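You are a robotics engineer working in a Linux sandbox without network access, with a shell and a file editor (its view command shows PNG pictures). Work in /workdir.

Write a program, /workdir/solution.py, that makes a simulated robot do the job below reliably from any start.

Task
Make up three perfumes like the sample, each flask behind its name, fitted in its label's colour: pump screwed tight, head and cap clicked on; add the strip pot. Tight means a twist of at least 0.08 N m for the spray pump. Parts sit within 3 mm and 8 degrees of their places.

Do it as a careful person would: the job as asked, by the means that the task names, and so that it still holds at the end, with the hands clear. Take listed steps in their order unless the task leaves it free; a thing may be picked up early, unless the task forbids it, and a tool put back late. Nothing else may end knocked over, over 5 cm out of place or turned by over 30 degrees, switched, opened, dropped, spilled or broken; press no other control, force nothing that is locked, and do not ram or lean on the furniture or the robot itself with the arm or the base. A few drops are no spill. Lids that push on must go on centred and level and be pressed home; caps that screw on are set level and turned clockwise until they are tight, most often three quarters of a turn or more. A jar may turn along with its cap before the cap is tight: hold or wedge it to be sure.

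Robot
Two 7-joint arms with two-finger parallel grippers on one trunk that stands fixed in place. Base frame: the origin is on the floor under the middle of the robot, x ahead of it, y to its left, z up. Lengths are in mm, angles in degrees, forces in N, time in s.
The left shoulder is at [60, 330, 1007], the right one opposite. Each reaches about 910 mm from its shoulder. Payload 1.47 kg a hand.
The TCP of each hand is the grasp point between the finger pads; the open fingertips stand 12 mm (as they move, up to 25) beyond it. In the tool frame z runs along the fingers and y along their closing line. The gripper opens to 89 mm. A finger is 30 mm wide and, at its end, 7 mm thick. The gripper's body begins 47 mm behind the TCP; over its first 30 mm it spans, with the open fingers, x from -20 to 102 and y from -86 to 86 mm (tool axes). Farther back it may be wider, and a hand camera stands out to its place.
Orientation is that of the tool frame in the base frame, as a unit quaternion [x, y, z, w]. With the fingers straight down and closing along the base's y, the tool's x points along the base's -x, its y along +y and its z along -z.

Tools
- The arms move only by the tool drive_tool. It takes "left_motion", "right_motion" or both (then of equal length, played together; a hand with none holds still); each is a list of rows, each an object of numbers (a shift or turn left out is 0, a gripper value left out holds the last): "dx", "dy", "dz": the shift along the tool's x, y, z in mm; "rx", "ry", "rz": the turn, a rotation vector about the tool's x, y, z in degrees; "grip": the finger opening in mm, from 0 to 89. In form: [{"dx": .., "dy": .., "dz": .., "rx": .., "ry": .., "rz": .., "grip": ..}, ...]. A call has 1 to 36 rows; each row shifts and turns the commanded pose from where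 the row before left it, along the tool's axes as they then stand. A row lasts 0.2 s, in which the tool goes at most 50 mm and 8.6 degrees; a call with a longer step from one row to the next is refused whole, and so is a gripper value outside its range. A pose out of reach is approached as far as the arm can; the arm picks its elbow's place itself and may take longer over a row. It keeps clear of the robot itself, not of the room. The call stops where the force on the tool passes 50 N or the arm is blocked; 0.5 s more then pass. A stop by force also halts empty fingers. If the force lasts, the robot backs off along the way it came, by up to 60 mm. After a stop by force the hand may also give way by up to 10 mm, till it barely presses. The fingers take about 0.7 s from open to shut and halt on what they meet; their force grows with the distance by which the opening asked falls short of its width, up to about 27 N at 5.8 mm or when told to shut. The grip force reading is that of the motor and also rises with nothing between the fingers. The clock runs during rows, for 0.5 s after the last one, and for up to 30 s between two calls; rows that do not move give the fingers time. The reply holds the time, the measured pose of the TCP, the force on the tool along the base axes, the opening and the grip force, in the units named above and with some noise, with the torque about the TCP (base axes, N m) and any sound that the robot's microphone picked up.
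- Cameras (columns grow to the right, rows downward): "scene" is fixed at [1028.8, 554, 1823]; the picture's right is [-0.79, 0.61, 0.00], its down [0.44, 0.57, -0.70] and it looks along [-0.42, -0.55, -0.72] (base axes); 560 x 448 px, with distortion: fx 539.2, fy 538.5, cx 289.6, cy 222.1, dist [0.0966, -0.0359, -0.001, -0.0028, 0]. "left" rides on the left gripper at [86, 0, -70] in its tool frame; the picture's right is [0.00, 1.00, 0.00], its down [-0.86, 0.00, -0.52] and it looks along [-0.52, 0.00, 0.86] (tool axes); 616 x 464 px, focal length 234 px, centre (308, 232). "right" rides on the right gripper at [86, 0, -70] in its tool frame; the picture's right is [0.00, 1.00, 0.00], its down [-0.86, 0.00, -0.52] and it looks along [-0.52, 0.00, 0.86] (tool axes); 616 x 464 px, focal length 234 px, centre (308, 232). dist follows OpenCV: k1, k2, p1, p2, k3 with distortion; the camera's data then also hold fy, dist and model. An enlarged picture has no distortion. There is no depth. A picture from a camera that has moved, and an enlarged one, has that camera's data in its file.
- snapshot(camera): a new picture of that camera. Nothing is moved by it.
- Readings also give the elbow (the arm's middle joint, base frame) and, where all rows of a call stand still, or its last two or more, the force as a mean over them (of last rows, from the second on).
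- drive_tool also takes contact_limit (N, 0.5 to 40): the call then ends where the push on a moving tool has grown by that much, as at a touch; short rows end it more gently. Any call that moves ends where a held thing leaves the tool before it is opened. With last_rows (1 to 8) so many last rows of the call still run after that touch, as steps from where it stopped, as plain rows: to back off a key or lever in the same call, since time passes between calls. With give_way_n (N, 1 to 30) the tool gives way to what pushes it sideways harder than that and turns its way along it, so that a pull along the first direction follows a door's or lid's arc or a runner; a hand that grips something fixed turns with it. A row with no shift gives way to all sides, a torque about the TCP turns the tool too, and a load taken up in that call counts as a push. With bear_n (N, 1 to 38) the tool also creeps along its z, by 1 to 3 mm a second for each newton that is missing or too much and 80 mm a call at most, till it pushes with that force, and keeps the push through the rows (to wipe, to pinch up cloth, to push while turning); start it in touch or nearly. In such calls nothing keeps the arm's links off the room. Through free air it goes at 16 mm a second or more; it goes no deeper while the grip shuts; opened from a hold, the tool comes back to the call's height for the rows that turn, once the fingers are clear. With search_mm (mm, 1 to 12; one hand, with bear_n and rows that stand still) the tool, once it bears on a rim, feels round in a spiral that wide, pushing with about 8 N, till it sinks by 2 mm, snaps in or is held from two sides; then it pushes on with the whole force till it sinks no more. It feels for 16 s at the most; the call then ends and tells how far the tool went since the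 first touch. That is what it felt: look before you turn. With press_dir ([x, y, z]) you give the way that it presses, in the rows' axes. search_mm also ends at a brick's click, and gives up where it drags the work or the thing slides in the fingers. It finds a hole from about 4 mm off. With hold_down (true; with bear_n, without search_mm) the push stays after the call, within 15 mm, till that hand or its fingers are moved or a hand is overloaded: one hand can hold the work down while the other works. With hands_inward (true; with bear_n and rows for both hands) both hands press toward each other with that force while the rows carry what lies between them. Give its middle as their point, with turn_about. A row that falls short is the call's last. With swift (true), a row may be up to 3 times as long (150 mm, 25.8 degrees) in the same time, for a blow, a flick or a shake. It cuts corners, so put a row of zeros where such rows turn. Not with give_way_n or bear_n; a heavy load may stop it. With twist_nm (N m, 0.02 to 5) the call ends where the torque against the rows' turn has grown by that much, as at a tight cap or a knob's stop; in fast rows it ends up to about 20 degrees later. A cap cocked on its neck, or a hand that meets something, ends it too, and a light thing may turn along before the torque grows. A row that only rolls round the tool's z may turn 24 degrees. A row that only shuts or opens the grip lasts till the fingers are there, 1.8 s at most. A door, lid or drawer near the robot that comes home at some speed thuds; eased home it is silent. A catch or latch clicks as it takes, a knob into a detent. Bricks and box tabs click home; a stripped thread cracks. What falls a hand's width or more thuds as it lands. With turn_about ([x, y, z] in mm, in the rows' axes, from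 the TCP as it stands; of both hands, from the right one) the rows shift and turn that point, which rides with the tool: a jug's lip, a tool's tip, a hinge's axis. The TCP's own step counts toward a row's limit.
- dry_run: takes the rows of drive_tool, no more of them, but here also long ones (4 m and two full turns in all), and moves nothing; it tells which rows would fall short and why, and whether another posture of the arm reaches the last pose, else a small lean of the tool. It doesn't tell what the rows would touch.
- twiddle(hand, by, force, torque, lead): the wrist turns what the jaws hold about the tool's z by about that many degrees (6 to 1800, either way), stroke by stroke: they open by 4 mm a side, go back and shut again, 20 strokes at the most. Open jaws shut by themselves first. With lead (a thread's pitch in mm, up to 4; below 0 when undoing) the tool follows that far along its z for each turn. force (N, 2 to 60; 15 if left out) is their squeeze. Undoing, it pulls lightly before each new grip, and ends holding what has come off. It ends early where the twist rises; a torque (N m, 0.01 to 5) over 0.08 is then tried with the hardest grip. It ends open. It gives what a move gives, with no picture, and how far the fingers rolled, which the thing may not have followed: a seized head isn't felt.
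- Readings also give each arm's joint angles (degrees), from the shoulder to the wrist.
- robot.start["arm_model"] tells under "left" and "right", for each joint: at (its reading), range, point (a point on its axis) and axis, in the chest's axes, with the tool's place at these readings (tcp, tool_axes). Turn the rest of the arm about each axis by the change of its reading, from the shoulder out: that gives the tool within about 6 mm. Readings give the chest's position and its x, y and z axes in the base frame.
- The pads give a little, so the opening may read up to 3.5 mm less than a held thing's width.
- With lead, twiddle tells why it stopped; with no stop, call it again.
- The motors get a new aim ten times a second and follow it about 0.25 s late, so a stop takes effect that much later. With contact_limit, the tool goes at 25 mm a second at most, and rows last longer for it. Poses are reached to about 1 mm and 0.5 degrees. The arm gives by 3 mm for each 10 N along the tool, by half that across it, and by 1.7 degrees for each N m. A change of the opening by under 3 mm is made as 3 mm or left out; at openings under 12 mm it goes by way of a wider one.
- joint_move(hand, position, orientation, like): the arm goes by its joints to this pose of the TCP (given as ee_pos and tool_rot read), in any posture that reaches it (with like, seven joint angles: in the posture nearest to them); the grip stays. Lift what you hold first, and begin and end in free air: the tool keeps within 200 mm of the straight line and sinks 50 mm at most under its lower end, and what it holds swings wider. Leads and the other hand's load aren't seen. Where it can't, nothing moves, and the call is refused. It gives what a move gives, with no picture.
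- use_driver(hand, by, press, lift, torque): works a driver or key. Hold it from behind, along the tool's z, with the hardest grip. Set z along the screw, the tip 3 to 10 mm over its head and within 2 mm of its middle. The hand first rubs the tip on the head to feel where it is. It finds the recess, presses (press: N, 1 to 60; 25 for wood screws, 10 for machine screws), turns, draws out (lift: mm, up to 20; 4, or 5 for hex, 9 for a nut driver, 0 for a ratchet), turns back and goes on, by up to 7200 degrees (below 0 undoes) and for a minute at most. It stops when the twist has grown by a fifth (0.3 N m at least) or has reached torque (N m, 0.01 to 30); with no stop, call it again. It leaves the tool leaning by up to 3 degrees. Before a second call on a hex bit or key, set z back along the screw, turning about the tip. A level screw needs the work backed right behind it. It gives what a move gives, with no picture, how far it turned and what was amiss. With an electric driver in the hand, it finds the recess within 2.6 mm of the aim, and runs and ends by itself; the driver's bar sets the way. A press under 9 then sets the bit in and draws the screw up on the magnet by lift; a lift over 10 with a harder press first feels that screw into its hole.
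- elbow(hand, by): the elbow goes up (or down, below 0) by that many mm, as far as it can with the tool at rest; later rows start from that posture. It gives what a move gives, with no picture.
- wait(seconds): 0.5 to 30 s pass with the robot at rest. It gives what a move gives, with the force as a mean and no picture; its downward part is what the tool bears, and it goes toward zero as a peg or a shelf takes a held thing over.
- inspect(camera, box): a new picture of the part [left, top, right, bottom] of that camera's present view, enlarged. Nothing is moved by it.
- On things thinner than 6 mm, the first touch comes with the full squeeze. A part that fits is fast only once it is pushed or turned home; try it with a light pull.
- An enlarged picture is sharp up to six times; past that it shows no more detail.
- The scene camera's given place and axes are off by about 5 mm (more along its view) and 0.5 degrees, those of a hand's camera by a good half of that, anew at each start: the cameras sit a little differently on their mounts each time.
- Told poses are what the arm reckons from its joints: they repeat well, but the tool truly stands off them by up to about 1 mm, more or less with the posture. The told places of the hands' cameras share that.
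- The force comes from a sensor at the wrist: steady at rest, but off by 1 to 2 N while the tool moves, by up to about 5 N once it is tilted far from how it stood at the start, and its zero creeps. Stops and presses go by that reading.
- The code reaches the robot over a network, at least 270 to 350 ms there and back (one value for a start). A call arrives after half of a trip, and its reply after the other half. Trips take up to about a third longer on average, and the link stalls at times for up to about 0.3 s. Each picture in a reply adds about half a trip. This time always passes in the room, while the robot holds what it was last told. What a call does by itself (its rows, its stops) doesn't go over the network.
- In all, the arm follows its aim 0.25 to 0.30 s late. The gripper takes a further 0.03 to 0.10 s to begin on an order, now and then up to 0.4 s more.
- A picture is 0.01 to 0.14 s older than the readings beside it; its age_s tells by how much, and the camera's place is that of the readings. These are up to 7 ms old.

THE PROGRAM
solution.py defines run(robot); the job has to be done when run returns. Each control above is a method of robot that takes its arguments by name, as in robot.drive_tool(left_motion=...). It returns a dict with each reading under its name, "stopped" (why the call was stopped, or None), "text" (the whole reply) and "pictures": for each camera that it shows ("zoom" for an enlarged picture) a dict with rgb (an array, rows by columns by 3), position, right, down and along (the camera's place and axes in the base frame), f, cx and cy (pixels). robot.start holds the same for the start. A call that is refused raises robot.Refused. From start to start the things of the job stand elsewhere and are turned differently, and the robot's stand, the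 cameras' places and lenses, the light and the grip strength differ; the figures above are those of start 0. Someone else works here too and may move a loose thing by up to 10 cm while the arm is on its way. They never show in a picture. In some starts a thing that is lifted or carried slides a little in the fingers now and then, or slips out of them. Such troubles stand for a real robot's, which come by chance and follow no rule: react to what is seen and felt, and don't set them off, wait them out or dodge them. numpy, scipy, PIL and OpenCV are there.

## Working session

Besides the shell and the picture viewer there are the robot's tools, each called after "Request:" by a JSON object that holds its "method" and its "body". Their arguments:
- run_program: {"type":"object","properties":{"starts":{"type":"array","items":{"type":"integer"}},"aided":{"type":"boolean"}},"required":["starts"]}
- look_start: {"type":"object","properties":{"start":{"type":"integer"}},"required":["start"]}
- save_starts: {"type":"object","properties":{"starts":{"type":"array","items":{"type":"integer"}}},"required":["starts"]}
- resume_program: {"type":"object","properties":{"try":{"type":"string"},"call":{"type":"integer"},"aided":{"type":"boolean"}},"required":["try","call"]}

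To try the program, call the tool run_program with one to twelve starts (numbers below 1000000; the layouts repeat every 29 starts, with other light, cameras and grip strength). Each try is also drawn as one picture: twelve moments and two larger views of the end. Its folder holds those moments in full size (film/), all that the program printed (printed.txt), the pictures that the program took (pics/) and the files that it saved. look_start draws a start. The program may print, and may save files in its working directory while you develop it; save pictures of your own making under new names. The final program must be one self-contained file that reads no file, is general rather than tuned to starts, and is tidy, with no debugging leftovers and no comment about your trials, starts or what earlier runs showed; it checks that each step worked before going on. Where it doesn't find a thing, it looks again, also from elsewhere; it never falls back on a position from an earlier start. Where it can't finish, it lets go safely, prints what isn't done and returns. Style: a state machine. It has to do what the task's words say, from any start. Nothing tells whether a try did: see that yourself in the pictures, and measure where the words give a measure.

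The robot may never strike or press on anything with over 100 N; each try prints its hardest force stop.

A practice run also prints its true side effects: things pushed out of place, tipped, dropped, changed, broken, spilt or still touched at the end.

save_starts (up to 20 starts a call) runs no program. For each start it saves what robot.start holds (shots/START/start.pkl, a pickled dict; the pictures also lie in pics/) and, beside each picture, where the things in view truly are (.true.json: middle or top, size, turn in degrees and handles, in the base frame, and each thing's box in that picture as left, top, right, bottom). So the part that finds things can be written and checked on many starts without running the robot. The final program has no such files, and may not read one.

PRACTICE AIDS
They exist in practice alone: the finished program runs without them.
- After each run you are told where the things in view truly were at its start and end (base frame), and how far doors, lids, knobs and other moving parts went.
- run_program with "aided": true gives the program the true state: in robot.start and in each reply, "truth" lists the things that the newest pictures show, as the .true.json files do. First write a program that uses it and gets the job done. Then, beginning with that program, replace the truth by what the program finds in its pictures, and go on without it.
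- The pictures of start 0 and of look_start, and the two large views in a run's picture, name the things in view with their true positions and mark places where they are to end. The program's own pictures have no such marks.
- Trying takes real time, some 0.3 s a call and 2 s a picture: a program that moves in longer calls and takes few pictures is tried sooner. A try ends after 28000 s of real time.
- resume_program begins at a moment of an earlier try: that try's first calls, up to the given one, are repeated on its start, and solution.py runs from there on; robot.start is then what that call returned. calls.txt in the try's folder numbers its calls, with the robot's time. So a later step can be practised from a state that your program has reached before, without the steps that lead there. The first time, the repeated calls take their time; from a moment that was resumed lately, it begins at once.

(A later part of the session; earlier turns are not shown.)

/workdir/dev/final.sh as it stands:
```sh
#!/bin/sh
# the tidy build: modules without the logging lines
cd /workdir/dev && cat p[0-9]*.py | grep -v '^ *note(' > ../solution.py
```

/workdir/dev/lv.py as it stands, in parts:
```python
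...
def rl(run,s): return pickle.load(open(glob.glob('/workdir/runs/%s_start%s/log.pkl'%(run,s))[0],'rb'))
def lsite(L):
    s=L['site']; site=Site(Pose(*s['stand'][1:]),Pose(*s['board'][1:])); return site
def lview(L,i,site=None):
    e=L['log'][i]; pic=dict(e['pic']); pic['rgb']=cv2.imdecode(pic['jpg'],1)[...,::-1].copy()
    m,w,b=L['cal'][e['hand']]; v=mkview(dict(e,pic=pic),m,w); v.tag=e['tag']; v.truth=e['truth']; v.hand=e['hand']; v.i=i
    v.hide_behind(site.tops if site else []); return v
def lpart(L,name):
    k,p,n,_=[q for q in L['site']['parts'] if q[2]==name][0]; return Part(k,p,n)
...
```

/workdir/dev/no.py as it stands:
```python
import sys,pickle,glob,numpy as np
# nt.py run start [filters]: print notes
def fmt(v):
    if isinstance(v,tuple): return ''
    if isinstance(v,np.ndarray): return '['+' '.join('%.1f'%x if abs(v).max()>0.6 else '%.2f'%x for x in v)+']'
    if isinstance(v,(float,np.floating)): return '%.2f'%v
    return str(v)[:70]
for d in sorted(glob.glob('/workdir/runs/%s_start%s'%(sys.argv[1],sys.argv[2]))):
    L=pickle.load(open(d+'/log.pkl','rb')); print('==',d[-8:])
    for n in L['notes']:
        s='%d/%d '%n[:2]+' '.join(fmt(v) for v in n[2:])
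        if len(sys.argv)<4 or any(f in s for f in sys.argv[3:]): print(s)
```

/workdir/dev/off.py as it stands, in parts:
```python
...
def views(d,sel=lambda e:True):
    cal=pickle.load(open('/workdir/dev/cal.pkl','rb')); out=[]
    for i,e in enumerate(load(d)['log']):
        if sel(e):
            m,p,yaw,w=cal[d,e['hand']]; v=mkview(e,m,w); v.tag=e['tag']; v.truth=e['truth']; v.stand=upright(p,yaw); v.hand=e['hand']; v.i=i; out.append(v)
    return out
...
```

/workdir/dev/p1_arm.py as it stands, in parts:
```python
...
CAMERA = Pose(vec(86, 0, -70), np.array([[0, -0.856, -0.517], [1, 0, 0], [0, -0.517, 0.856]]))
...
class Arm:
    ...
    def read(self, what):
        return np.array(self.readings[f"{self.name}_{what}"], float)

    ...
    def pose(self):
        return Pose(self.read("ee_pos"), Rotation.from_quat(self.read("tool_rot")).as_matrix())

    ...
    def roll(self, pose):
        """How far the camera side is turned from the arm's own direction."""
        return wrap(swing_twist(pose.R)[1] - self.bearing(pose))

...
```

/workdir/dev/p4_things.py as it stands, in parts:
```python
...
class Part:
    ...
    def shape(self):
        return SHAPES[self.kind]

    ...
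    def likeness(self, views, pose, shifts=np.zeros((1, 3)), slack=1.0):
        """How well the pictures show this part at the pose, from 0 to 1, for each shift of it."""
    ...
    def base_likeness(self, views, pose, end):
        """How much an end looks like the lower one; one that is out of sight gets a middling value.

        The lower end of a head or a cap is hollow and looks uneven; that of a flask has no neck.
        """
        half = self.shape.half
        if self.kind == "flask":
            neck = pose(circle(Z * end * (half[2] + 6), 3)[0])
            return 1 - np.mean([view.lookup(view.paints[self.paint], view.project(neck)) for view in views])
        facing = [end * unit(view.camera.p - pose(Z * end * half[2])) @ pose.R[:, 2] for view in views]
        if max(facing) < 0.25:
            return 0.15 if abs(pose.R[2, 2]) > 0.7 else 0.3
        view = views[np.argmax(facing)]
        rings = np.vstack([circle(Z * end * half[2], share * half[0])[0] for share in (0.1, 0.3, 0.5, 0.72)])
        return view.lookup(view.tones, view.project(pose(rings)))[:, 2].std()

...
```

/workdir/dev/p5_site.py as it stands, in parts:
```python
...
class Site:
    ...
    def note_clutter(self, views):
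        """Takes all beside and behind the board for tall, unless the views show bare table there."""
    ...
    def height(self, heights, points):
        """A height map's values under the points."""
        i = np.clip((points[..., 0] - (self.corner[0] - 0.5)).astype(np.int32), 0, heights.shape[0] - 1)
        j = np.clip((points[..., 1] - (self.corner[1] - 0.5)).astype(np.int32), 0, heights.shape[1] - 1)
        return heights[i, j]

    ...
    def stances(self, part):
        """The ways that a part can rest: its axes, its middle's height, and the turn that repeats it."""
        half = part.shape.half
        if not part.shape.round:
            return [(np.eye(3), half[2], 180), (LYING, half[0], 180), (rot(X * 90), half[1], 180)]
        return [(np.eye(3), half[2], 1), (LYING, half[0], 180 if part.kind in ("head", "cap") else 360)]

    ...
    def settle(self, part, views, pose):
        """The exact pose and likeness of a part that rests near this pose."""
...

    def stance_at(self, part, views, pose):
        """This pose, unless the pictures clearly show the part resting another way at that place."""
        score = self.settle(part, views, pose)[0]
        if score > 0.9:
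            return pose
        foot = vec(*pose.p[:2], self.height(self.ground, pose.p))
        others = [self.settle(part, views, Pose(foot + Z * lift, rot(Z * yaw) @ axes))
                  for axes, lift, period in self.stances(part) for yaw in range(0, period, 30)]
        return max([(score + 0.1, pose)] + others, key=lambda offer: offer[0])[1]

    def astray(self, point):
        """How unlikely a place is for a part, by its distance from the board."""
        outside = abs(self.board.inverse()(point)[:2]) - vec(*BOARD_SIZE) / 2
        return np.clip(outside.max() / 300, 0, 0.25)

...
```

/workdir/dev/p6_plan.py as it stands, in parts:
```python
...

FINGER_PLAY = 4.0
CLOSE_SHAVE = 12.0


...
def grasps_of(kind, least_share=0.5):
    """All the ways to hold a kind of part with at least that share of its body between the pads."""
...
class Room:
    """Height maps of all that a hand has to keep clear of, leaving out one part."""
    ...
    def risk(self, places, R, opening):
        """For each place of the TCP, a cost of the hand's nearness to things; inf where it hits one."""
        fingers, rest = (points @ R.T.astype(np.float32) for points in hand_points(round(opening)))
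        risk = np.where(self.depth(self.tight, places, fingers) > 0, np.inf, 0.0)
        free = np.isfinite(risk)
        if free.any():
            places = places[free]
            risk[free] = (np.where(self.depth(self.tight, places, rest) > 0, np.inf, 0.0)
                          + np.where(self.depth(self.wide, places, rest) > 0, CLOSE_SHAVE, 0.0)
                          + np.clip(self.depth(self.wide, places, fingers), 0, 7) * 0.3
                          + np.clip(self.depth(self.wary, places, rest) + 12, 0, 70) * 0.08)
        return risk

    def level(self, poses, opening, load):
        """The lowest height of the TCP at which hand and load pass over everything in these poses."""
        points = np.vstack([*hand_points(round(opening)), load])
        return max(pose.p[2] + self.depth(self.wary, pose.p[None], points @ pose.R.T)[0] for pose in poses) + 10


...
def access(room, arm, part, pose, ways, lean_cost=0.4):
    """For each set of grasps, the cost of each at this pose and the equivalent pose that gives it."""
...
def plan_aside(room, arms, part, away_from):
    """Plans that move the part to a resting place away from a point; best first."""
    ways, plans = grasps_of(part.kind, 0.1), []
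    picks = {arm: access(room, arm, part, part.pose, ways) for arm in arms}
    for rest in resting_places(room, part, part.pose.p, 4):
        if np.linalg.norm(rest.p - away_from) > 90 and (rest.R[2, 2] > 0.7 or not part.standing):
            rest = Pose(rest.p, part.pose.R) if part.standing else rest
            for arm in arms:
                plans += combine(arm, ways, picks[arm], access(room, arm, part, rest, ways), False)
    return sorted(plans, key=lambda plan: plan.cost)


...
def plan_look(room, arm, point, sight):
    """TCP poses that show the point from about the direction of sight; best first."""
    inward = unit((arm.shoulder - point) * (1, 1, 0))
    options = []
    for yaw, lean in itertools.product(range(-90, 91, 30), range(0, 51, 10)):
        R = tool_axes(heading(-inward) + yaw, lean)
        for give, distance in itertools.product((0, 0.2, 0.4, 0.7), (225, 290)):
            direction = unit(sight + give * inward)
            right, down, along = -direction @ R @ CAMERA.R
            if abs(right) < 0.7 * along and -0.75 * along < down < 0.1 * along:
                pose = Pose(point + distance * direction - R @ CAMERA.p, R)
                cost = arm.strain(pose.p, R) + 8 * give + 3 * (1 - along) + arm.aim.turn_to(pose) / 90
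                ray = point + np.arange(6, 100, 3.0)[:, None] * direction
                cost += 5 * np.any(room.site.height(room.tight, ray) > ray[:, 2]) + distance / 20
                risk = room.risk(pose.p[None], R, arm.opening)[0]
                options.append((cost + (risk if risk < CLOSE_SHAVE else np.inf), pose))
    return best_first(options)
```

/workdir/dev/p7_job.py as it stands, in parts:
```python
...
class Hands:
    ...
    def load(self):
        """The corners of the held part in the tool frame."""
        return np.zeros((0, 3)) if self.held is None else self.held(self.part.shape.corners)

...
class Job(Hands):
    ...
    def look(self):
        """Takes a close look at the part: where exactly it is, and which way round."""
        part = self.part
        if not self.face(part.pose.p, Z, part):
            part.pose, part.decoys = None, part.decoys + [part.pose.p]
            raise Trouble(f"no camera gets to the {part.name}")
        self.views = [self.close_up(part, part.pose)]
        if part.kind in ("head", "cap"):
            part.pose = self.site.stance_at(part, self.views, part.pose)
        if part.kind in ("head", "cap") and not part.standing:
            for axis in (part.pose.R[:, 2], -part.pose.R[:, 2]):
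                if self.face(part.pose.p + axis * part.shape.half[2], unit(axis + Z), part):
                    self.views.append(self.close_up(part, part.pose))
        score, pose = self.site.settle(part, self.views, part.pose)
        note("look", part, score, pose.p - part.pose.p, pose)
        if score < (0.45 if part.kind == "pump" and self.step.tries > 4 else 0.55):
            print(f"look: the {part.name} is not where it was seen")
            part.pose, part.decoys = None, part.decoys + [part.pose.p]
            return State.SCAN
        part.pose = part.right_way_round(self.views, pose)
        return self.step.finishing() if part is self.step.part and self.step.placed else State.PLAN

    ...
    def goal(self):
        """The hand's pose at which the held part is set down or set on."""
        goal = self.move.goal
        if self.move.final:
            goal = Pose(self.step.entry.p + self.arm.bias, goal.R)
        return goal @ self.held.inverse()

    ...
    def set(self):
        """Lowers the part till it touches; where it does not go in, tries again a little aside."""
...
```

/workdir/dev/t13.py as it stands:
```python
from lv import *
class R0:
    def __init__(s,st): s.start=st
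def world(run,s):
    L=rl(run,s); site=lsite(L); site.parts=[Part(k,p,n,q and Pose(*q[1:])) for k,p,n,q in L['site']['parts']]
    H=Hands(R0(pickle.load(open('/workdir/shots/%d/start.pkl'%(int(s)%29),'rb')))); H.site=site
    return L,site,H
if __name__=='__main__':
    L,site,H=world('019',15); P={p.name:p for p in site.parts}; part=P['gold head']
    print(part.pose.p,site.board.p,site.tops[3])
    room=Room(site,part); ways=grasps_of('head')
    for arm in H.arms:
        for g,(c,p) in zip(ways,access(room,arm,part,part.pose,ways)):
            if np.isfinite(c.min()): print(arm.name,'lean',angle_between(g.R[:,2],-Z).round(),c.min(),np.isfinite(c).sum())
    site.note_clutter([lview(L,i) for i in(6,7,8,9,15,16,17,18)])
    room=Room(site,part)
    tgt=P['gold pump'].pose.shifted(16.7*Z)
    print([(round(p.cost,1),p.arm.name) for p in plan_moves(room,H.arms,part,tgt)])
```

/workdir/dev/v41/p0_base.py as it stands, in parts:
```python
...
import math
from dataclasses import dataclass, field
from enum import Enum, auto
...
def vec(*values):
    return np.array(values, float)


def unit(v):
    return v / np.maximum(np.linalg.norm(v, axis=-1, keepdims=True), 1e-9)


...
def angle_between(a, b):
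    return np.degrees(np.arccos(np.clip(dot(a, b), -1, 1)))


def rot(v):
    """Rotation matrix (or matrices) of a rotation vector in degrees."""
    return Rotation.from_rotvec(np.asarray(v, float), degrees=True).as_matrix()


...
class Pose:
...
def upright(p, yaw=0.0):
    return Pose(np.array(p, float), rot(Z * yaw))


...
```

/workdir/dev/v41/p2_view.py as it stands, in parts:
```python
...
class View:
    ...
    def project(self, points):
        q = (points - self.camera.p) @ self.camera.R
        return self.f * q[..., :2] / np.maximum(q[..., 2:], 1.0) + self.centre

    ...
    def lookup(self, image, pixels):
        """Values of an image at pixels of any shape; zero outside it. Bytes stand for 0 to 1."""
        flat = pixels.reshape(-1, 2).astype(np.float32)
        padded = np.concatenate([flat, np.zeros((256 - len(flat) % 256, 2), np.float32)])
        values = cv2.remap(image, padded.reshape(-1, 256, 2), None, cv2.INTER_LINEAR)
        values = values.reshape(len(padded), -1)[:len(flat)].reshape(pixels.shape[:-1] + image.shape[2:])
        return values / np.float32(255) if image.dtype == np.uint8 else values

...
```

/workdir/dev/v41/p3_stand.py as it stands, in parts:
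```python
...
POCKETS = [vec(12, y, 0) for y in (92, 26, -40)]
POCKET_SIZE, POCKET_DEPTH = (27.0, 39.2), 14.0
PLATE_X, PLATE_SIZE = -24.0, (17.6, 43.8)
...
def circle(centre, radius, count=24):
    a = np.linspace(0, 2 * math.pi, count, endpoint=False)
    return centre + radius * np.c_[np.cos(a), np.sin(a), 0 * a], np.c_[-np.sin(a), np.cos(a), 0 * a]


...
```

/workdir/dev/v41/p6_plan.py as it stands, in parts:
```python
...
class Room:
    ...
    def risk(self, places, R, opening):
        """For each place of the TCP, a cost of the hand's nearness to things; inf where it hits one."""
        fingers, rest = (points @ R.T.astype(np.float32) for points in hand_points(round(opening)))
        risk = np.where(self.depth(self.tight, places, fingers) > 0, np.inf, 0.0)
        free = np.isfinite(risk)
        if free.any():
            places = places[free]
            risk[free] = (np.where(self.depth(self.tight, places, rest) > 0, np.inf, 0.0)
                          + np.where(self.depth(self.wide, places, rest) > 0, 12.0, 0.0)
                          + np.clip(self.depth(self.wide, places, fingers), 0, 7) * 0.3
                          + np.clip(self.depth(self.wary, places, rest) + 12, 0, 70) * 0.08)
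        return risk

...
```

View /workdir/v/m.png

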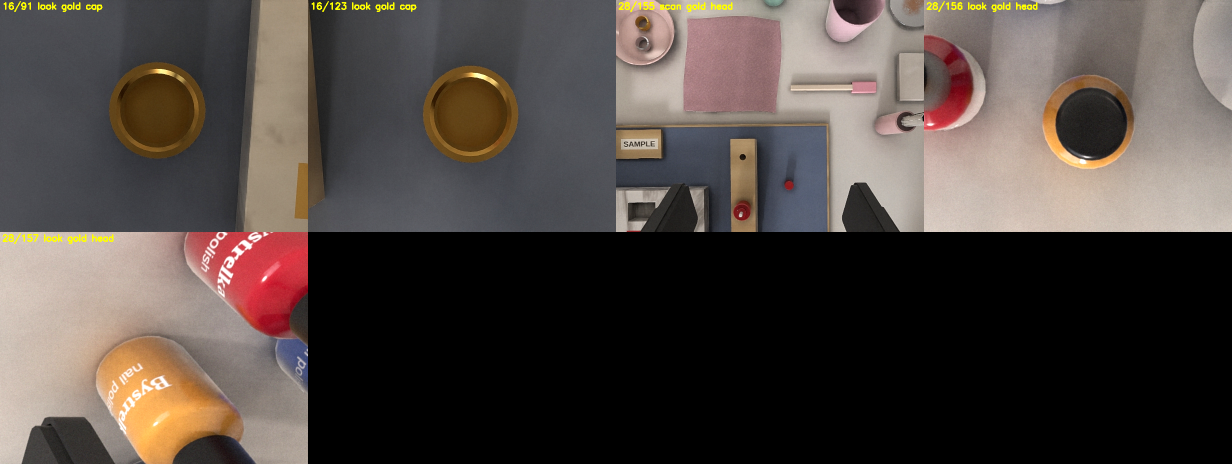

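```bash
cd /workdir/dev; python3 no.py 022 4 "gold head" | grep -v "offers\|scan\|set" | cut -c1-120 | tail -12;  python3 no.py 022 24 "pink glass" | grep -v "offers\|scan" | cut -c1-120 | head -24; cat > t21.py <<'E'
from t13 import *
import collections
D=collections.defaultdict(list)
for d in sorted(glob.glob('/workdir/runs/02[012]_start*')):
    run,s=d.split('/')[-1].split('_start'); L=rl(run,s); site=lsite(L)
    for n in L['notes']:
        if n[2]=='look' and n[3].split()[-1] in('head','cap') and n[4]>0.8 and abs(n[-1][2][2,2])>0.7:
            part=lpart(L,n[3]); pose=upright(n[-1][1]); v=lview(L,n[1],site); h=part.shape.half; o=[]
            for shares in((0.1,0.3,0.5,0.72),(0.1,0.25,0.5,0.72,0.8)):
                rings=np.vstack([circle(Z*h[2],k*h[0])[0] for k in shares]); o.append(round(float(v.lookup(v.tones,v.project(pose(rings)))[:,2].std()),2))
            D[n[3]].append((o[1],o[0],'%s:%s:%d'%(run,s,n[1])))
for k,v in D.items(): print(k,len(v),sorted(v)[::-1][:9])
E
python3 t21.py
```

```text
428/67 there gold head 0.00 [0.00 0.00 0.00] 0.00 
429/67 grip gold head 13.60 13.80
473/78 look gold head 0.36 [0.0 1.4 0.0] 
569/102 look gold head 0.52 [-0.9 2.9 -0.0] 
622/114 look gold head 1.00 [0.00 -0.00 -0.01] 
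622/114 ends gold head 0.03 0.15
625/115 look gold head 1.00 [0.10 -0.16 -0.01] 
625/115 ends gold head 0.03 0.15
628/116 look gold head 1.00 [0.01 -0.11 -0.01] 
628/116 ends gold head 0.03 0.15
631/117 look gold head 1.00 [0.02 0.05 -0.01] 
631/117 ends gold head 0.03 0.15
== _start24
100/27 look pink glass flask 1.00 [-0.37 -0.03 0.02] 
103/27 plan pink glass flask 0 l0.4 10/24>9/34 w38
104/28 there pink glass flask 0.94 [0.16 -0.06 0.03] 1.00 
106/29 there pink glass flask 0.94 [0.25 0.01 0.04] 0.86 
107/29 grip pink glass flask 38.20 38.00
146/38 look pink glass flask 0.73 [-0.6 5.6 0.0] 
149/38 plan pink glass flask 0 l0.8 19/-78>20/-64 w26
150/39 there pink glass flask 0.69 [-0.1 -5.8 0.0] 1.00 
152/40 there pink glass flask 0.40 [1.8 -7.5 0.0] 0.96 
152/40 TROUBLE PICK the pink glass flask is not where it was seen
184/49 look pink glass flask 0.65 [0.0 4.2 0.0] 
189/49 plan pink glass flask 0 r1.5 29/59>29/75 w26
190/50 there pink glass flask 0.69 [-0.0 6.2 -0.0] 1.00 
190/50 TROUBLE PICK the pink glass flask is not where it was seen
222/59 look pink glass flask 0.80 [-1.1 0.3 -0.0] 
222/59 ends pink glass flask 0.08 1.00
228/59 plan pink glass flask 0 r8.1 29/-124>59/-58 w26 REST
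229/60 there pink glass flask 0.64 [1.6 2.8 -0.0] 0.88 
231/61 there pink glass flask 0.39 [2.8 -2.6 -0.0] 0.70 
232/61 grip pink glass flask 25.90 26.00
236/61 set pink glass flask 0 [-0.2 2.1 0.5]
243/62 look pink glass flask 0.99 [4.4 2.7 0.0] 
246/62 plan pink glass flask 0 l0.4 9/-82>9/34 w38
gold head 50 [(0.32, 0.28, '022:14:65'), (0.21, 0.22, '022:24:139'), (0.2, 0.23, '022:0:85'), (0.2, 0.22, '022:24:142'), (0.2, 0.22, '022:24:141'), (0.2, 0.22, '022:24:140'), (0.04, 0.04, '022:0:65'), (0.03, 0.03, '022:9:51'), (0.03, 0.03, '022:4:65')]
black head 41 [(0.07, 0.06, '022:11:65'), (0.04, 0.04, '022:24:111'), (0.04, 0.03, '021:3:87'), (0.03, 0.04, '021:2:87'), (0.03, 0.04, '020:133:43'), (0.03, 0.03, '022:14:68'), (0.03, 0.03, '022:12:87'), (0.03, 0.03, '022:11:54'), (0.03, 0.03, '022:11:43')]
red head 38 [(0.06, 0.06, '020:142:66'), (0.03, 0.03, '022:24:125'), (0.03, 0.03, '022:24:114'), (0.03, 0.03, '022:14:82'), (0.03, 0.03, '022:12:107'), (0.03, 0.03, '022:0:82'), (0.03, 0.03, '021:12:57'), (0.03, 0.03, '020:137:46'), (0.03, 0.03, '020:133:46')]
gold cap 29 [(0.32, 0.12, '022:16:141'), (0.31, 0.12, '022:16:123'), (0.31, 0.11, '022:16:91'), (0.3, 0.11, '022:16:173'), (0.3, 0.11, '022:16:160'), (0.29, 0.11, '022:16:186'), (0.06, 0.05, '022:0:116'), (0.06, 0.05, '021:13:101'), (0.05, 0.05, '022:16:80')]
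black cap 30 [(0.43, 0.3, '021:12:165'), (0.42, 0.28, '021:12:191'), (0.41, 0.28, '021:12:178'), (0.41, 0.27, '021:12:204'), (0.38, 0.27, '021:12:146'), (0.05, 0.05, '022:24:172'), (0.04, 0.04, '022:28:185'), (0.04, 0.04, '022:24:183'), (0.04, 0.04, '020:116:53')]
red cap 13 [(0.04, 0.04, '022:17:95'), (0.03, 0.03, '022:4:123'), (0.03, 0.03, '022:11:96'), (0.03, 0.03, '021:5:127'), (0.03, 0.03, '020:144:59'), (0.03, 0.03, '020:116:57'), (0.02, 0.02, '022:14:104'), (0.02, 0.02, '022:0:112'), (0.02, 0.02, '020:141:57')]
```

```bash
cd /workdir/dev; python3 lv.py 5 0.42 022:4:114 022:24:38,39,49,59,139 022:14:65 022:0:85 022:11:65 020:142:66; python3 - <<'E'
import pickle,numpy as np
L=pickle.load(open('/workdir/runs/022_start4/log.pkl','rb')); print([(p[2],p[3][1].round()) for p in L['site']['parts'] if 'gold head' in p[2]],L['site']['stand'][1])
L=pickle.load(open('/workdir/runs/022_start24/log.pkl','rb'))
for i in(38,59): print([t for t in L['log'][i]['truth'] if t['name']=='rose flask'],[n[-1][1].round() for n in L['notes'] if n[2]=='look' and n[1]==i])
E
python3 no.py 022 14 "gold head" | grep -v "offers\|scan\|there" | cut -c1-120 | sed -n 5,30p;  python3 no.py 022 0 "gold head" | grep -v "offers\|scan\|there" | cut -c1-120 | sed -n 9,30p
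```

```text
[('gold head', array([618.,  15., 796.]))] [592.22641366 -50.25744281 789.96502919]
[{'name': 'rose flask', 'centre': [603.0, 152.0, 799.0], 'size': [38.0, 26.0, 63.0], 'yaw': -88.0, 'tilt': 60, 'foot_top_z': [767.0, 831.0]}] [array([603., 167., 794.])]
[{'name': 'rose flask', 'centre': [603.0, 152.0, 799.0], 'size': [38.0, 26.0, 63.0], 'yaw': -88.0, 'tilt': 60, 'foot_top_z': [767.0, 831.0]}] [array([602., 161., 787.])]
375/56 grip gold head 13.60 13.80
409/65 look gold head 0.96 [-0.9 -0.1 -0.0] 
409/65 ends gold head 0.28 0.15
412/65 plan gold head 0 r36.3 0/-102>90/123 w13 REST
416/67 grip gold head 13.20 13.80
420/67 set gold head 0 [1.2 -1.0 2.6]
511/85 look gold head 0.98 [0.31 0.31 -0.00] 
511/85 ends gold head 0.02 0.15
518/85 plan gold head 0 l3.9 10/-28>9/-58 w13
522/87 grip gold head 13.60 13.80
526/87 set gold head 0 [0.8 0.1 -0.4]
531/87 pressed gold head True -4.50
415/67 grip gold head 13.20 13.80
452/76 look gold head 0.71 [-0.4 -0.8 -0.0] 
452/76 ends gold head 0.20 0.15
455/76 plan gold head 0 r33.9 0/140>89/118 w13 REST
459/78 grip gold head 13.60 13.80
463/78 set gold head 0 [-0.4 -0.7 -3.3]
513/85 look gold head 0.99 [0.00 -0.01 -0.01] 
513/85 ends gold head 0.23 0.15
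516/85 plan gold head 0 r28.9 80/118>9/-112 w13 REST
520/87 grip gold head 13.20 13.80
524/87 set gold head 0 [-0.1 -0.8 -0.2]
535/90 look gold head 0.97 [-0.2 -0.8 -0.0] 
535/90 ends gold head 0.05 0.67
541/90 plan gold head 0 r9.4 0/61>0/-88 w13 REST
545/92 grip gold head 13.20 13.80
549/92 set gold head 0 [-0.2 1.8 0.2]
560/95 look gold head 0.97 [-0.2 1.6 0.0] 
560/95 ends gold head 0.04 0.67
563/95 plan gold head 0 r8.2 80/117>9/-94 w13
567/97 grip gold head 13.20 13.80
571/97 set gold head 0 [1.1 0.5 0.5]
577/97 pressed gold head True -3.93
```

View /workdir/v/m.png

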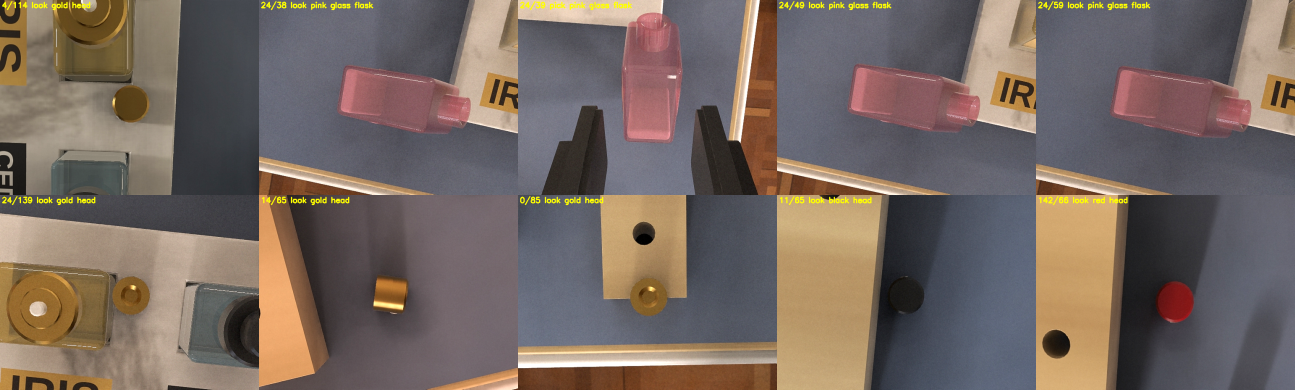

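```bash
cd /workdir/dev; cat > t22.py <<'E'
from t13 import *
import collections
R=collections.defaultdict(list); E=[]
for d in sorted(glob.glob('/workdir/runs/02[12]_start*')):
    run,s=d.split('/')[-1].split('_start'); L=rl(run,s); site=lsite(L)
    for n in L['notes']:
        if n[2]=='look' and n[3].split()[-1] in('head','cap') and n[4]>0.55:
            part=lpart(L,n[3]); p=n[-1][1]; i=n[1]
            while L['log'][i-1]['tag']==L['log'][i]['tag'] and L['log'][i]['n']-L['log'][i-1]['n']<5 and n[1]-i<2 and abs(n[-1][2][2,2])<.7: i-=1
            tr=[t for t in L['log'][i]['truth'] if 'centre' in t and np.linalg.norm(t['centre']-p)<6]
            if not tr: continue
            t=tr[0]; lying=45<abs(t['tilt'])<135
            if not lying and n[4]>0.985 and np.random.rand()<0.7: continue
            v=lview(L,i,site); foot=vec(*p[:2],site.height(site.ground,p))
            if p[2]-foot[2]>25: continue
            o=[]
            for axes,lift,period in site.stances(part):
                c=[site.settle(part,[v],Pose(foot+Z*lift,rot(Z*y)@axes)) for y in range(0,period,30)]
                o.append([max(part.likeness([v],q,slack=k)[0] for _,q in c) for k in(1,.6,.4)])
            o=np.array(o); m=(o[1]-o[0])*(1 if lying else -1)
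            R[part.kind,lying].append((m.round(2).tolist(),o[int(lying)].round(2).tolist(),'%s:%s:%d %s'%(run,s,i,part.paint)))
for k,v in R.items():
    print(k,len(v))
    for x in sorted(v)[:5]: print('  ',x)
    print('   min',np.min([x[0] for x in v],0))
E
time python3 t22.py
```

```text
('head', False) 40
   ([0.01, 0.04, 0.07], [0.92, 0.94, 0.93], '021:8:86 gold')
   ([0.13, 0.22, 0.31], [1.0, 1.0, 1.0], '021:12:68 red')
   ([0.13, 0.26, 0.32], [0.94, 0.96, 0.96], '021:8:88 gold')
   ([0.14, 0.24, 0.33], [0.95, 0.95, 0.96], '021:8:94 gold')
   ([0.14, 0.25, 0.3], [1.0, 1.0, 1.0], '022:12:107 red')
   min [0.01 0.04 0.07]
('cap', True) 44
   ([0.12, 0.24, 0.32], [0.98, 0.98, 0.98], '021:13:96 red')
   ([0.17, 0.12, 0.12], [0.72, 0.65, 0.59], '022:9:106 black')
   ([0.28, 0.32, 0.36], [0.74, 0.71, 0.7], '021:2:113 black')
   ([0.3, 0.39, 0.41], [0.88, 0.82, 0.73], '022:16:154 black')
   ([0.31, 0.4, 0.44], [0.97, 0.97, 0.96], '022:24:155 red')
   min [0.12 0.12 0.12]
('cap', False) 20
   ([0.43, 0.53, 0.58], [1.0, 1.0, 1.0], '022:16:141 gold')
   ([0.5, 0.56, 0.61], [1.0, 1.0, 1.0], '022:21:75 gold')
   ([0.51, 0.6, 0.63], [1.0, 1.0, 1.0], '021:5:116 gold')
   ([0.52, 0.59, 0.63], [1.0, 1.0, 1.0], '022:0:112 red')
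   ([0.52, 0.59, 0.64], [1.0, 1.0, 1.0], '021:13:101 gold')
   min [0.43 0.53 0.58]
('head', True) 21
   ([-0.12, -0.03, 0.04], [0.68, 0.73, 0.78], '022:9:64 gold')
   ([-0.02, 0.14, 0.25], [0.88, 0.91, 0.92], '022:9:84 gold')
   ([-0.0, 0.05, 0.12], [0.96, 0.94, 0.93], '022:14:65 gold')
   ([-0.0, 0.06, 0.1], [0.81, 0.8, 0.8], '022:8:52 gold')
   ([0.01, 0.14, 0.27], [0.91, 0.91, 0.89], '022:28:142 black')
   min [-0.12 -0.03  0.04]
real	0m35.057s
user	0m34.514s
sys	0m0.473s
```

```bash
cd /workdir/dev; python3 - <<'E'
def sub(f,a,b,n=1):
    s=open(f).read(); assert s.count(a)>=1,(f,a); open(f,'w').write(s.replace(a,b,n))
s=open('p5_site.py').read(); i=s.index('    def stance_at'); j=s.index('    def astray')
s=s[:i]+'''    def stance_at(self, part, views, pose):
        """Of this pose and the other ways to rest at its place, the one whose outline fits most sharply."""
        foot = vec(*pose.p[:2], self.height(self.ground, pose.p))
        others = [Pose(foot + Z * lift, rot(Z * yaw) @ axes)
                  for axes, lift, period in self.stances(part) for yaw in range(0, period, 30)]
        poses = [self.settle(part, views, rough)[1] for rough in [pose] + others]
        return max(poses, key=lambda exact: part.likeness(views, exact, slack=0.4)[0])

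'''+s[j:]; open('p5_site.py','w').write(s)
sub('p7_job.py','''        if part.kind in ("head", "cap"):
            part.pose = self.site''','''        if part.kind in ("head", "cap") and not self.step.placed:
            part.pose = self.site''')
sub('p6_plan.py','CLOSE_SHAVE = 12.0\n','')
sub('p6_plan.py','rest) > 0, CLOSE_SHAVE, 0.0)','rest) > 0, 12.0, 0.0)')
sub('p6_plan.py','''    def level(self, poses, opening, load):''','''    def level(self, poses, opening, load=NO_POINTS):''')
sub('p6_plan.py','FINGER_PLAY = 4.0\n','FINGER_PLAY = 4.0\nNO_POINTS = np.zeros((0, 3))\n')
sub('p7_job.py','return np.zeros((0, 3)) if self.held is None','return NO_POINTS if self.held is None')
sub('p6_plan.py','''                risk = room.risk(pose.p[None], R, arm.opening)[0]
                options.append((cost + (risk if risk < CLOSE_SHAVE else np.inf), pose))
''','''                if room.level([pose], arm.opening) < pose.p[2] + 6:
                    options.append((cost, pose))
''')
sub('p6_plan.py','''    ways, plans = grasps_of(part.kind, 0.1), []
    picks = {arm: access(room, arm, part, part.pose, ways) for arm in arms}
''','''    ways, plans = grasps_of(part.kind, 0.1), []
    if part.kind == "head":
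        # A head is about as tall as it is wide, so it can be taken from any side, however it lies.
        part = replace(part, pose=upright(part.pose.p))
    picks = {arm: access(room, arm, part, part.pose, ways) for arm in arms}
''')
sub('p0_base.py','from dataclasses import dataclass, field','from dataclasses import dataclass, field, replace')
sub('p4_things.py','for share in (0.1, 0.3, 0.5, 0.72)])','for share in shares])')
sub('p4_things.py','''        view = views[np.argmax(facing)]
''','''        view, shares = views[np.argmax(facing)], (0.1, 0.3, 0.5, 0.72) + (0.8,) * standing
''')
sub('p4_things.py','''            return 0.15 if abs(pose.R[2, 2]) > 0.7 else 0.3''','''            return 0.13 if standing else 0.3''')
sub('p4_things.py','''        half = self.shape.half
        if self.kind == "flask":''','''        half, standing = self.shape.half, bool(abs(pose.R[2, 2]) > 0.7)
        if self.kind == "flask":''')
E
./build.sh; cat > t23.py <<'E'
from t13 import *
def show(plans):
    f=lambda p,h:'%d/%d'%(angle_between(h.R[:,2],-Z),p.arm.roll(h))
    return ['%s%.1f %s>%s w%d %s'%(p.arm.name[0],p.cost,f(p,p.start@p.grasp),f(p,p.goal@p.grasp),p.width,p.goal.p.round()) for p in plans[:3]]
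L,site,H=world('022',21); P={p.name:p for p in site.parts}; site.note_clutter([lview(L,i) for i in(6,7,8,9,15,16,17,18)])
part=P['red head']; print(part.pose.p,show(plan_aside(Room(site,part),H.arms,part,part.pose.p)))
# oblique looks at lying caps
for d in sorted(glob.glob('/workdir/runs/02[012]_start*')):
    run,s=d.split('/')[-1].split('_start'); L,site,H=world(run,s); P={p.name:p for p in site.parts}
    site.note_clutter([lview(L,i) for i in range(20) if L['log'][i]['tag'].startswith('survey') and L['log'][i]['pic']['f']>360]); out=[]; seen=set()
    for n in L['notes']:
        if n[2]=='look' and n[3].endswith('cap') and abs(n[-1][2][2,2])<.7 and n[4]>.6 and n[3] not in seen:
            seen.add(n[3]); pose=Pose(*n[-1][1:]); room=Room(site,P[n[3]]); o=''
            for axis in(pose.R[:,2],-pose.R[:,2]):
                pt=pose.p+axis*18; arm=H.arms[int(pt[1]<-50)]; c=plan_look(room,arm,pt,unit(axis+Z))
                o+=' %.2f'%(unit((c[0]@CAMERA).p-pt)@axis) if c else ' none'
            out.append(o)
    if out: print(run,s,out)
E
python3 t23.py
```

```text
[ 581.6  -166.6   774.96] ['r16.2 0/-108>0/22 w13 [ 550. -260.  774.]', 'r16.2 0/-108>0/39 w13 [ 660. -261.  774.]', 'r16.2 0/-108>0/72 w13 [ 680. -121.  774.]']
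020 117 [' 0.65 0.71']
020 130 [' 0.71 0.59']
020 131 [' 0.70 0.71', ' 0.60 0.71']
020 133 [' 0.71 0.63']
020 136 [' 0.60 0.71', ' 0.71 0.71']
020 137 [' 0.64 0.71', ' 0.60 0.71']
020 140 [' 0.41 0.71', ' 0.58 none']
020 142 [' 0.74 0.64']
020 144 [' 0.40 0.71']
021 12 [' 0.71 0.71', ' 0.54 0.70']
021 13 [' 0.64 0.71', ' 0.71 0.71']
021 19 [' 0.71 0.71', ' 0.70 0.64']
021 2 [' 0.64 0.71', ' 0.71 0.58']
021 22 [' 0.70 0.71']
021 3 [' 0.58 0.71', ' 0.71 0.71']
021 5 [' 0.02 0.71']
021 55 [' 0.71 0.64']
021 7 [' 0.70 0.71']
021 8 [' 0.71 0.71']
022 11 [' 0.71 0.41']
022 12 [' 0.71 0.71']
022 14 [' 0.71 0.59']
022 16 [' 0.59 0.71', ' 0.71 0.71']
022 17 [' none 0.45']
022 21 [' 0.64 0.71']
022 24 [' 0.58 none']
022 4 [' 0.71 0.71']
022 8 [' 0.71 0.71']
022 9 [' 0.65 0.71', ' 0.71 0.56']
```

```bash
cd /workdir/dev; sed -i 's/(0, 0.2, 0.4, 0.7), (225, 290))/(0, 0.2, 0.4, 0.7), (225, 290, 350))/' p6_plan.py; ./build.sh; python3 t23.py | grep "none\|0\.[0-3]"; sed -n 40,155p p3_stand.py; ./final.sh; cd ..; python3 -m py_compile solution.py; wc solution.py; awk 'length>120{print FILENAME": "FNR": "length}' solution.py; grep -n "note(" solution.py; python3 -m pyflakes solution.py 2>&1 | head
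```

```text
020 140 [' 0.41 0.71', ' 0.58 none']
021 5 [' 0.02 0.71']
022 24 [' 0.58 none']

def fit_edges(views, pose, edges_of, spread, reaches, axes=np.eye(3)):
    """Moves a pose till its edges lie on those in the pictures.

    edges_of(view, pose) lists (paint, points, tangents) in the thing's own frame. spread tells how
    far it may shift along and turn about the axes, and reaches how far each round looks for edges.
    """
    def moved(values):
        return Pose(pose.p + axes @ values[:3], rot(axes @ values[3:]) @ pose.R)

    values = np.zeros(6)
    for reach in reaches:
        now, matches = moved(values), []
        for view in views:
            scale = view.scale(now.p)
            for paint, points, tangents in edges_of(view, now):
                pixels, normals = view.across(now(points), tangents @ now.R.T)
                edges, found = view.nearest_edges(pixels, normals, max(reach * scale, 1.5), paint)
                found &= view.shows(edges, now(points)[:, 2])
                matches.append((view, points[found], edges[found], normals[found] / scale))

        def misfit(trial):
            at = moved(trial)
            errors = np.concatenate([[]] + [((v.project(at(p)) - q) * n).sum(1) for v, p, q, n in matches])
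            return np.r_[softened(errors, max(reach / 4, 0.25)), 0.7 * trial / spread]

        values = least_squares(misfit, values, x_scale=spread, max_nfev=10).x
    return moved(values)


def plan_points(frame, xs, ys):
    x, y = np.meshgrid(xs, ys, indexing="ij")
    return frame(np.stack([x, y, 0 * x], -1))


def spot_stand(view):
    """The stand's pose from its pattern of light and dark, or None."""
    x, y = np.meshgrid(np.arange(-54, 55, 2.0), np.arange(-142, 143, 2.0), indexing="ij")

    def within(centre, size):
        return (abs(x - centre[0]) < size[0] / 2) & (abs(y - centre[1]) < size[1] / 2)

    pattern = within((0, 0), STAND_SIZE).astype(np.float32)
    for p in POCKETS:
        pattern[within(p, POCKET_SIZE) | within((PLATE_X, p[1]), PLATE_SIZE)] = 0.25
    pattern[np.hypot(x - POT_POCKET[0], y - POT_POCKET[1]) < POT_POCKET_RADIUS] = 0.25
    grey = view.smooth.mean(2)
    best, pose = 0.6, None
    for yaw in range(-45, 46, 3):
        frame = upright([view.camera.p[0], view.camera.p[1], STAND_Z], yaw)
        grid = plan_points(frame, np.arange(-150, 350, 2.0), np.arange(-450, 450, 2.0))
        match = cv2.matchTemplate(view.lookup(grey, view.project(grid)), pattern, cv2.TM_CCOEFF_NORMED)
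        i, j = np.unravel_index(match.argmax(), match.shape)
        if match[i, j] > best:
            best, pose = match[i, j], upright(grid[i + x.shape[0] // 2, j + x.shape[1] // 2], yaw)
    return pose


def calibrate(views, stand):
    """Fits the camera's mount and the stand's pose to the stand's edges in several views.

    Returns both, with the share of the edges that then agree with the pictures.
    """
    points, tangents = STAND_EDGES
    guess = np.r_[np.zeros(6), stand.p, heading(stand.R[:, 0])]
    expected = np.r_[np.zeros(6), guess[6:8], STAND_Z, guess[9]]
    spread = vec(4, 4, 4, 0.5, 0.5, 0.5, 50, 50, 0.1, 10)

    def apply(values):
        for view in views:
            view.remount(values[:6])
        return upright(values[6:9], values[9])

    for reach in (16, 12, 8, 5, 3, 2, 2):
        stand = apply(guess)
        matches = []
        for view in views:
            pixels, normals = view.across(stand(points), tangents @ stand.R.T)
            pixels, found = view.nearest_edges(pixels, normals, reach)
            matches.append((view, points[found], pixels[found], normals[found]))

        def misfit(values):
            pose = apply(values)
            errors = np.concatenate([((v.project(pose(p)) - q) * n).sum(1) for v, p, q, n in matches])
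            return np.r_[softened(errors, reach / 5), (values - expected) / spread]

        fit = least_squares(misfit, guess, x_scale=spread, max_nfev=12)
        guess = fit.x
    return guess[:6], apply(guess), np.sum(abs(fit.fun) < 0.6) / (len(points) * len(views))


def white_of(views, stand):
    """The colour that the marble's white has in these views."""
    points = plan_points(stand, [-39, -7, 32, 38], np.arange(-120, 121, 6.0)).reshape(-1, 3)
    colours = np.vstack([view.lookup(view.smooth, view.project(points)) for view in views])
    colours = colours[colours.min(1) > 0]
    order = np.argsort(colours.sum(1))
    return colours[order[int(0.6 * len(order)):int(0.9 * len(order))]].mean(0)


def find_board(views, stand):
    """The board's pose, from its blue mat."""
    xs, ys = np.arange(-260, 260, 2.0), np.arange(-520, 520, 2.0)
    x, y = np.meshgrid(np.arange(-130, 131, 2.0), np.arange(-332, 333, 2.0), indexing="ij")
    pattern = np.where((abs(x) < MAT_SIZE[0] / 2) & (abs(y) < MAT_SIZE[1] / 2), 1, -3).astype(np.float32)
    best, board = -math.inf, None
    for yaw in heading(stand.R[:, 0]) + np.arange(-10, 11, 2):
        grid = plan_points(upright([*stand.p[:2], BOARD_Z], yaw), xs, ys)
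        mat = np.mean([view.lookup(view.paints["mat"], view.project(grid)) for view in views], 0)
        match = cv2.matchTemplate(mat, pattern, cv2.TM_CCORR)
        i, j = np.unravel_index(match.argmax(), match.shape)
        if match[i, j] > best:
            best, board = match[i, j], upright(grid[i + x.shape[0] // 2, j + x.shape[1] // 2], yaw)
    points, tangents = rectangle(np.zeros(3), MAT_SIZE, 40)
    spread = vec(9, 9, 1e-3, 1e-4, 1e-4, 2)
    return fit_edges(views, board, lambda view, pose: [("mat", points, tangents)], spread, (5, 3, 2))
 1784 10303 85112 solution.py
python3.13: No module named pyflakes
```

```bash
cd /workdir; cat > dev/unused.py <<'E'
import ast,re,collections
src=open('/workdir/solution.py').read(); t=ast.parse(src)
words=collections.Counter(re.findall(r'[A-Za-z_]\w*',src))
names=set()
for n in ast.walk(t):
    if isinstance(n,(ast.FunctionDef,ast.ClassDef)): names.add(n.name)
    elif isinstance(n,ast.Name) and isinstance(n.ctx,ast.Store): names.add(n.id)
    elif isinstance(n,ast.Attribute) and isinstance(n.ctx,ast.Store): names.add(n.attr)
    elif isinstance(n,ast.alias): names.add(n.name)
print('once:',[n for n in names if words[n]<2])
for f in ast.walk(t):
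    if isinstance(f,ast.FunctionDef):
        st={n.id for n in ast.walk(f) if isinstance(n,ast.Name) and isinstance(n.ctx,ast.Store)}|{a.arg for a in f.args.args}
        ld={n.id for n in ast.walk(f) if isinstance(n,ast.Name) and isinstance(n.ctx,ast.Load)}
        u=st-ld-{'_','self'}
        if u: print(f.name,u)
E
python3 dev/unused.py; grep -n "#" solution.py | grep -v -- "--"; md5sum solution.py
```

```text
once: ['release', 'survey', 'recover', 'choose', 'carry', '__call__', 'scan', '__matmul__', 'numpy', 'POCKET_DEPTH', 'screw']
349:# Each paint is a stretch in log colour (red over green, yellow over blue) with a spread.
782:            # The pot may lie on a cloth of a deeper pink, and its white strips on the white table.
977:        # A lying one can also be pinched by its ends; a pump above its tube and stem.
1112:    # The rack's holes take a pump; on its top, a level hand has room to lay down a head.
1143:        # A head is about as tall as it is wide, so it can be taken from any side, however it lies.
1218:# The height of a part's middle over the stand: when it is set on, and when it is home.
1765:            # A part that has slipped keeps its turn, since it may now lie in the way of the others.
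077b5bbee225393a9dbccc0dc4af870d  solution.py
```

```bash
cd /workdir/dev; sed -i 's/^POCKET_SIZE, POCKET_DEPTH = (27.0, 39.2), 14.0/POCKET_SIZE = (27.0, 39.2)/' p3_stand.py; ./final.sh; cd ..; python3 -m py_compile solution.py && python3 dev/unused.py; md5sum solution.py; cp solution.py dev/final_v43.txt
```

```text
once: ['numpy', 'screw', 'release', 'choose', 'scan', '__call__', 'carry', 'survey', 'recover', '__matmul__']
2ee1267102e346ae87b33c96910bd64c  solution.py
```

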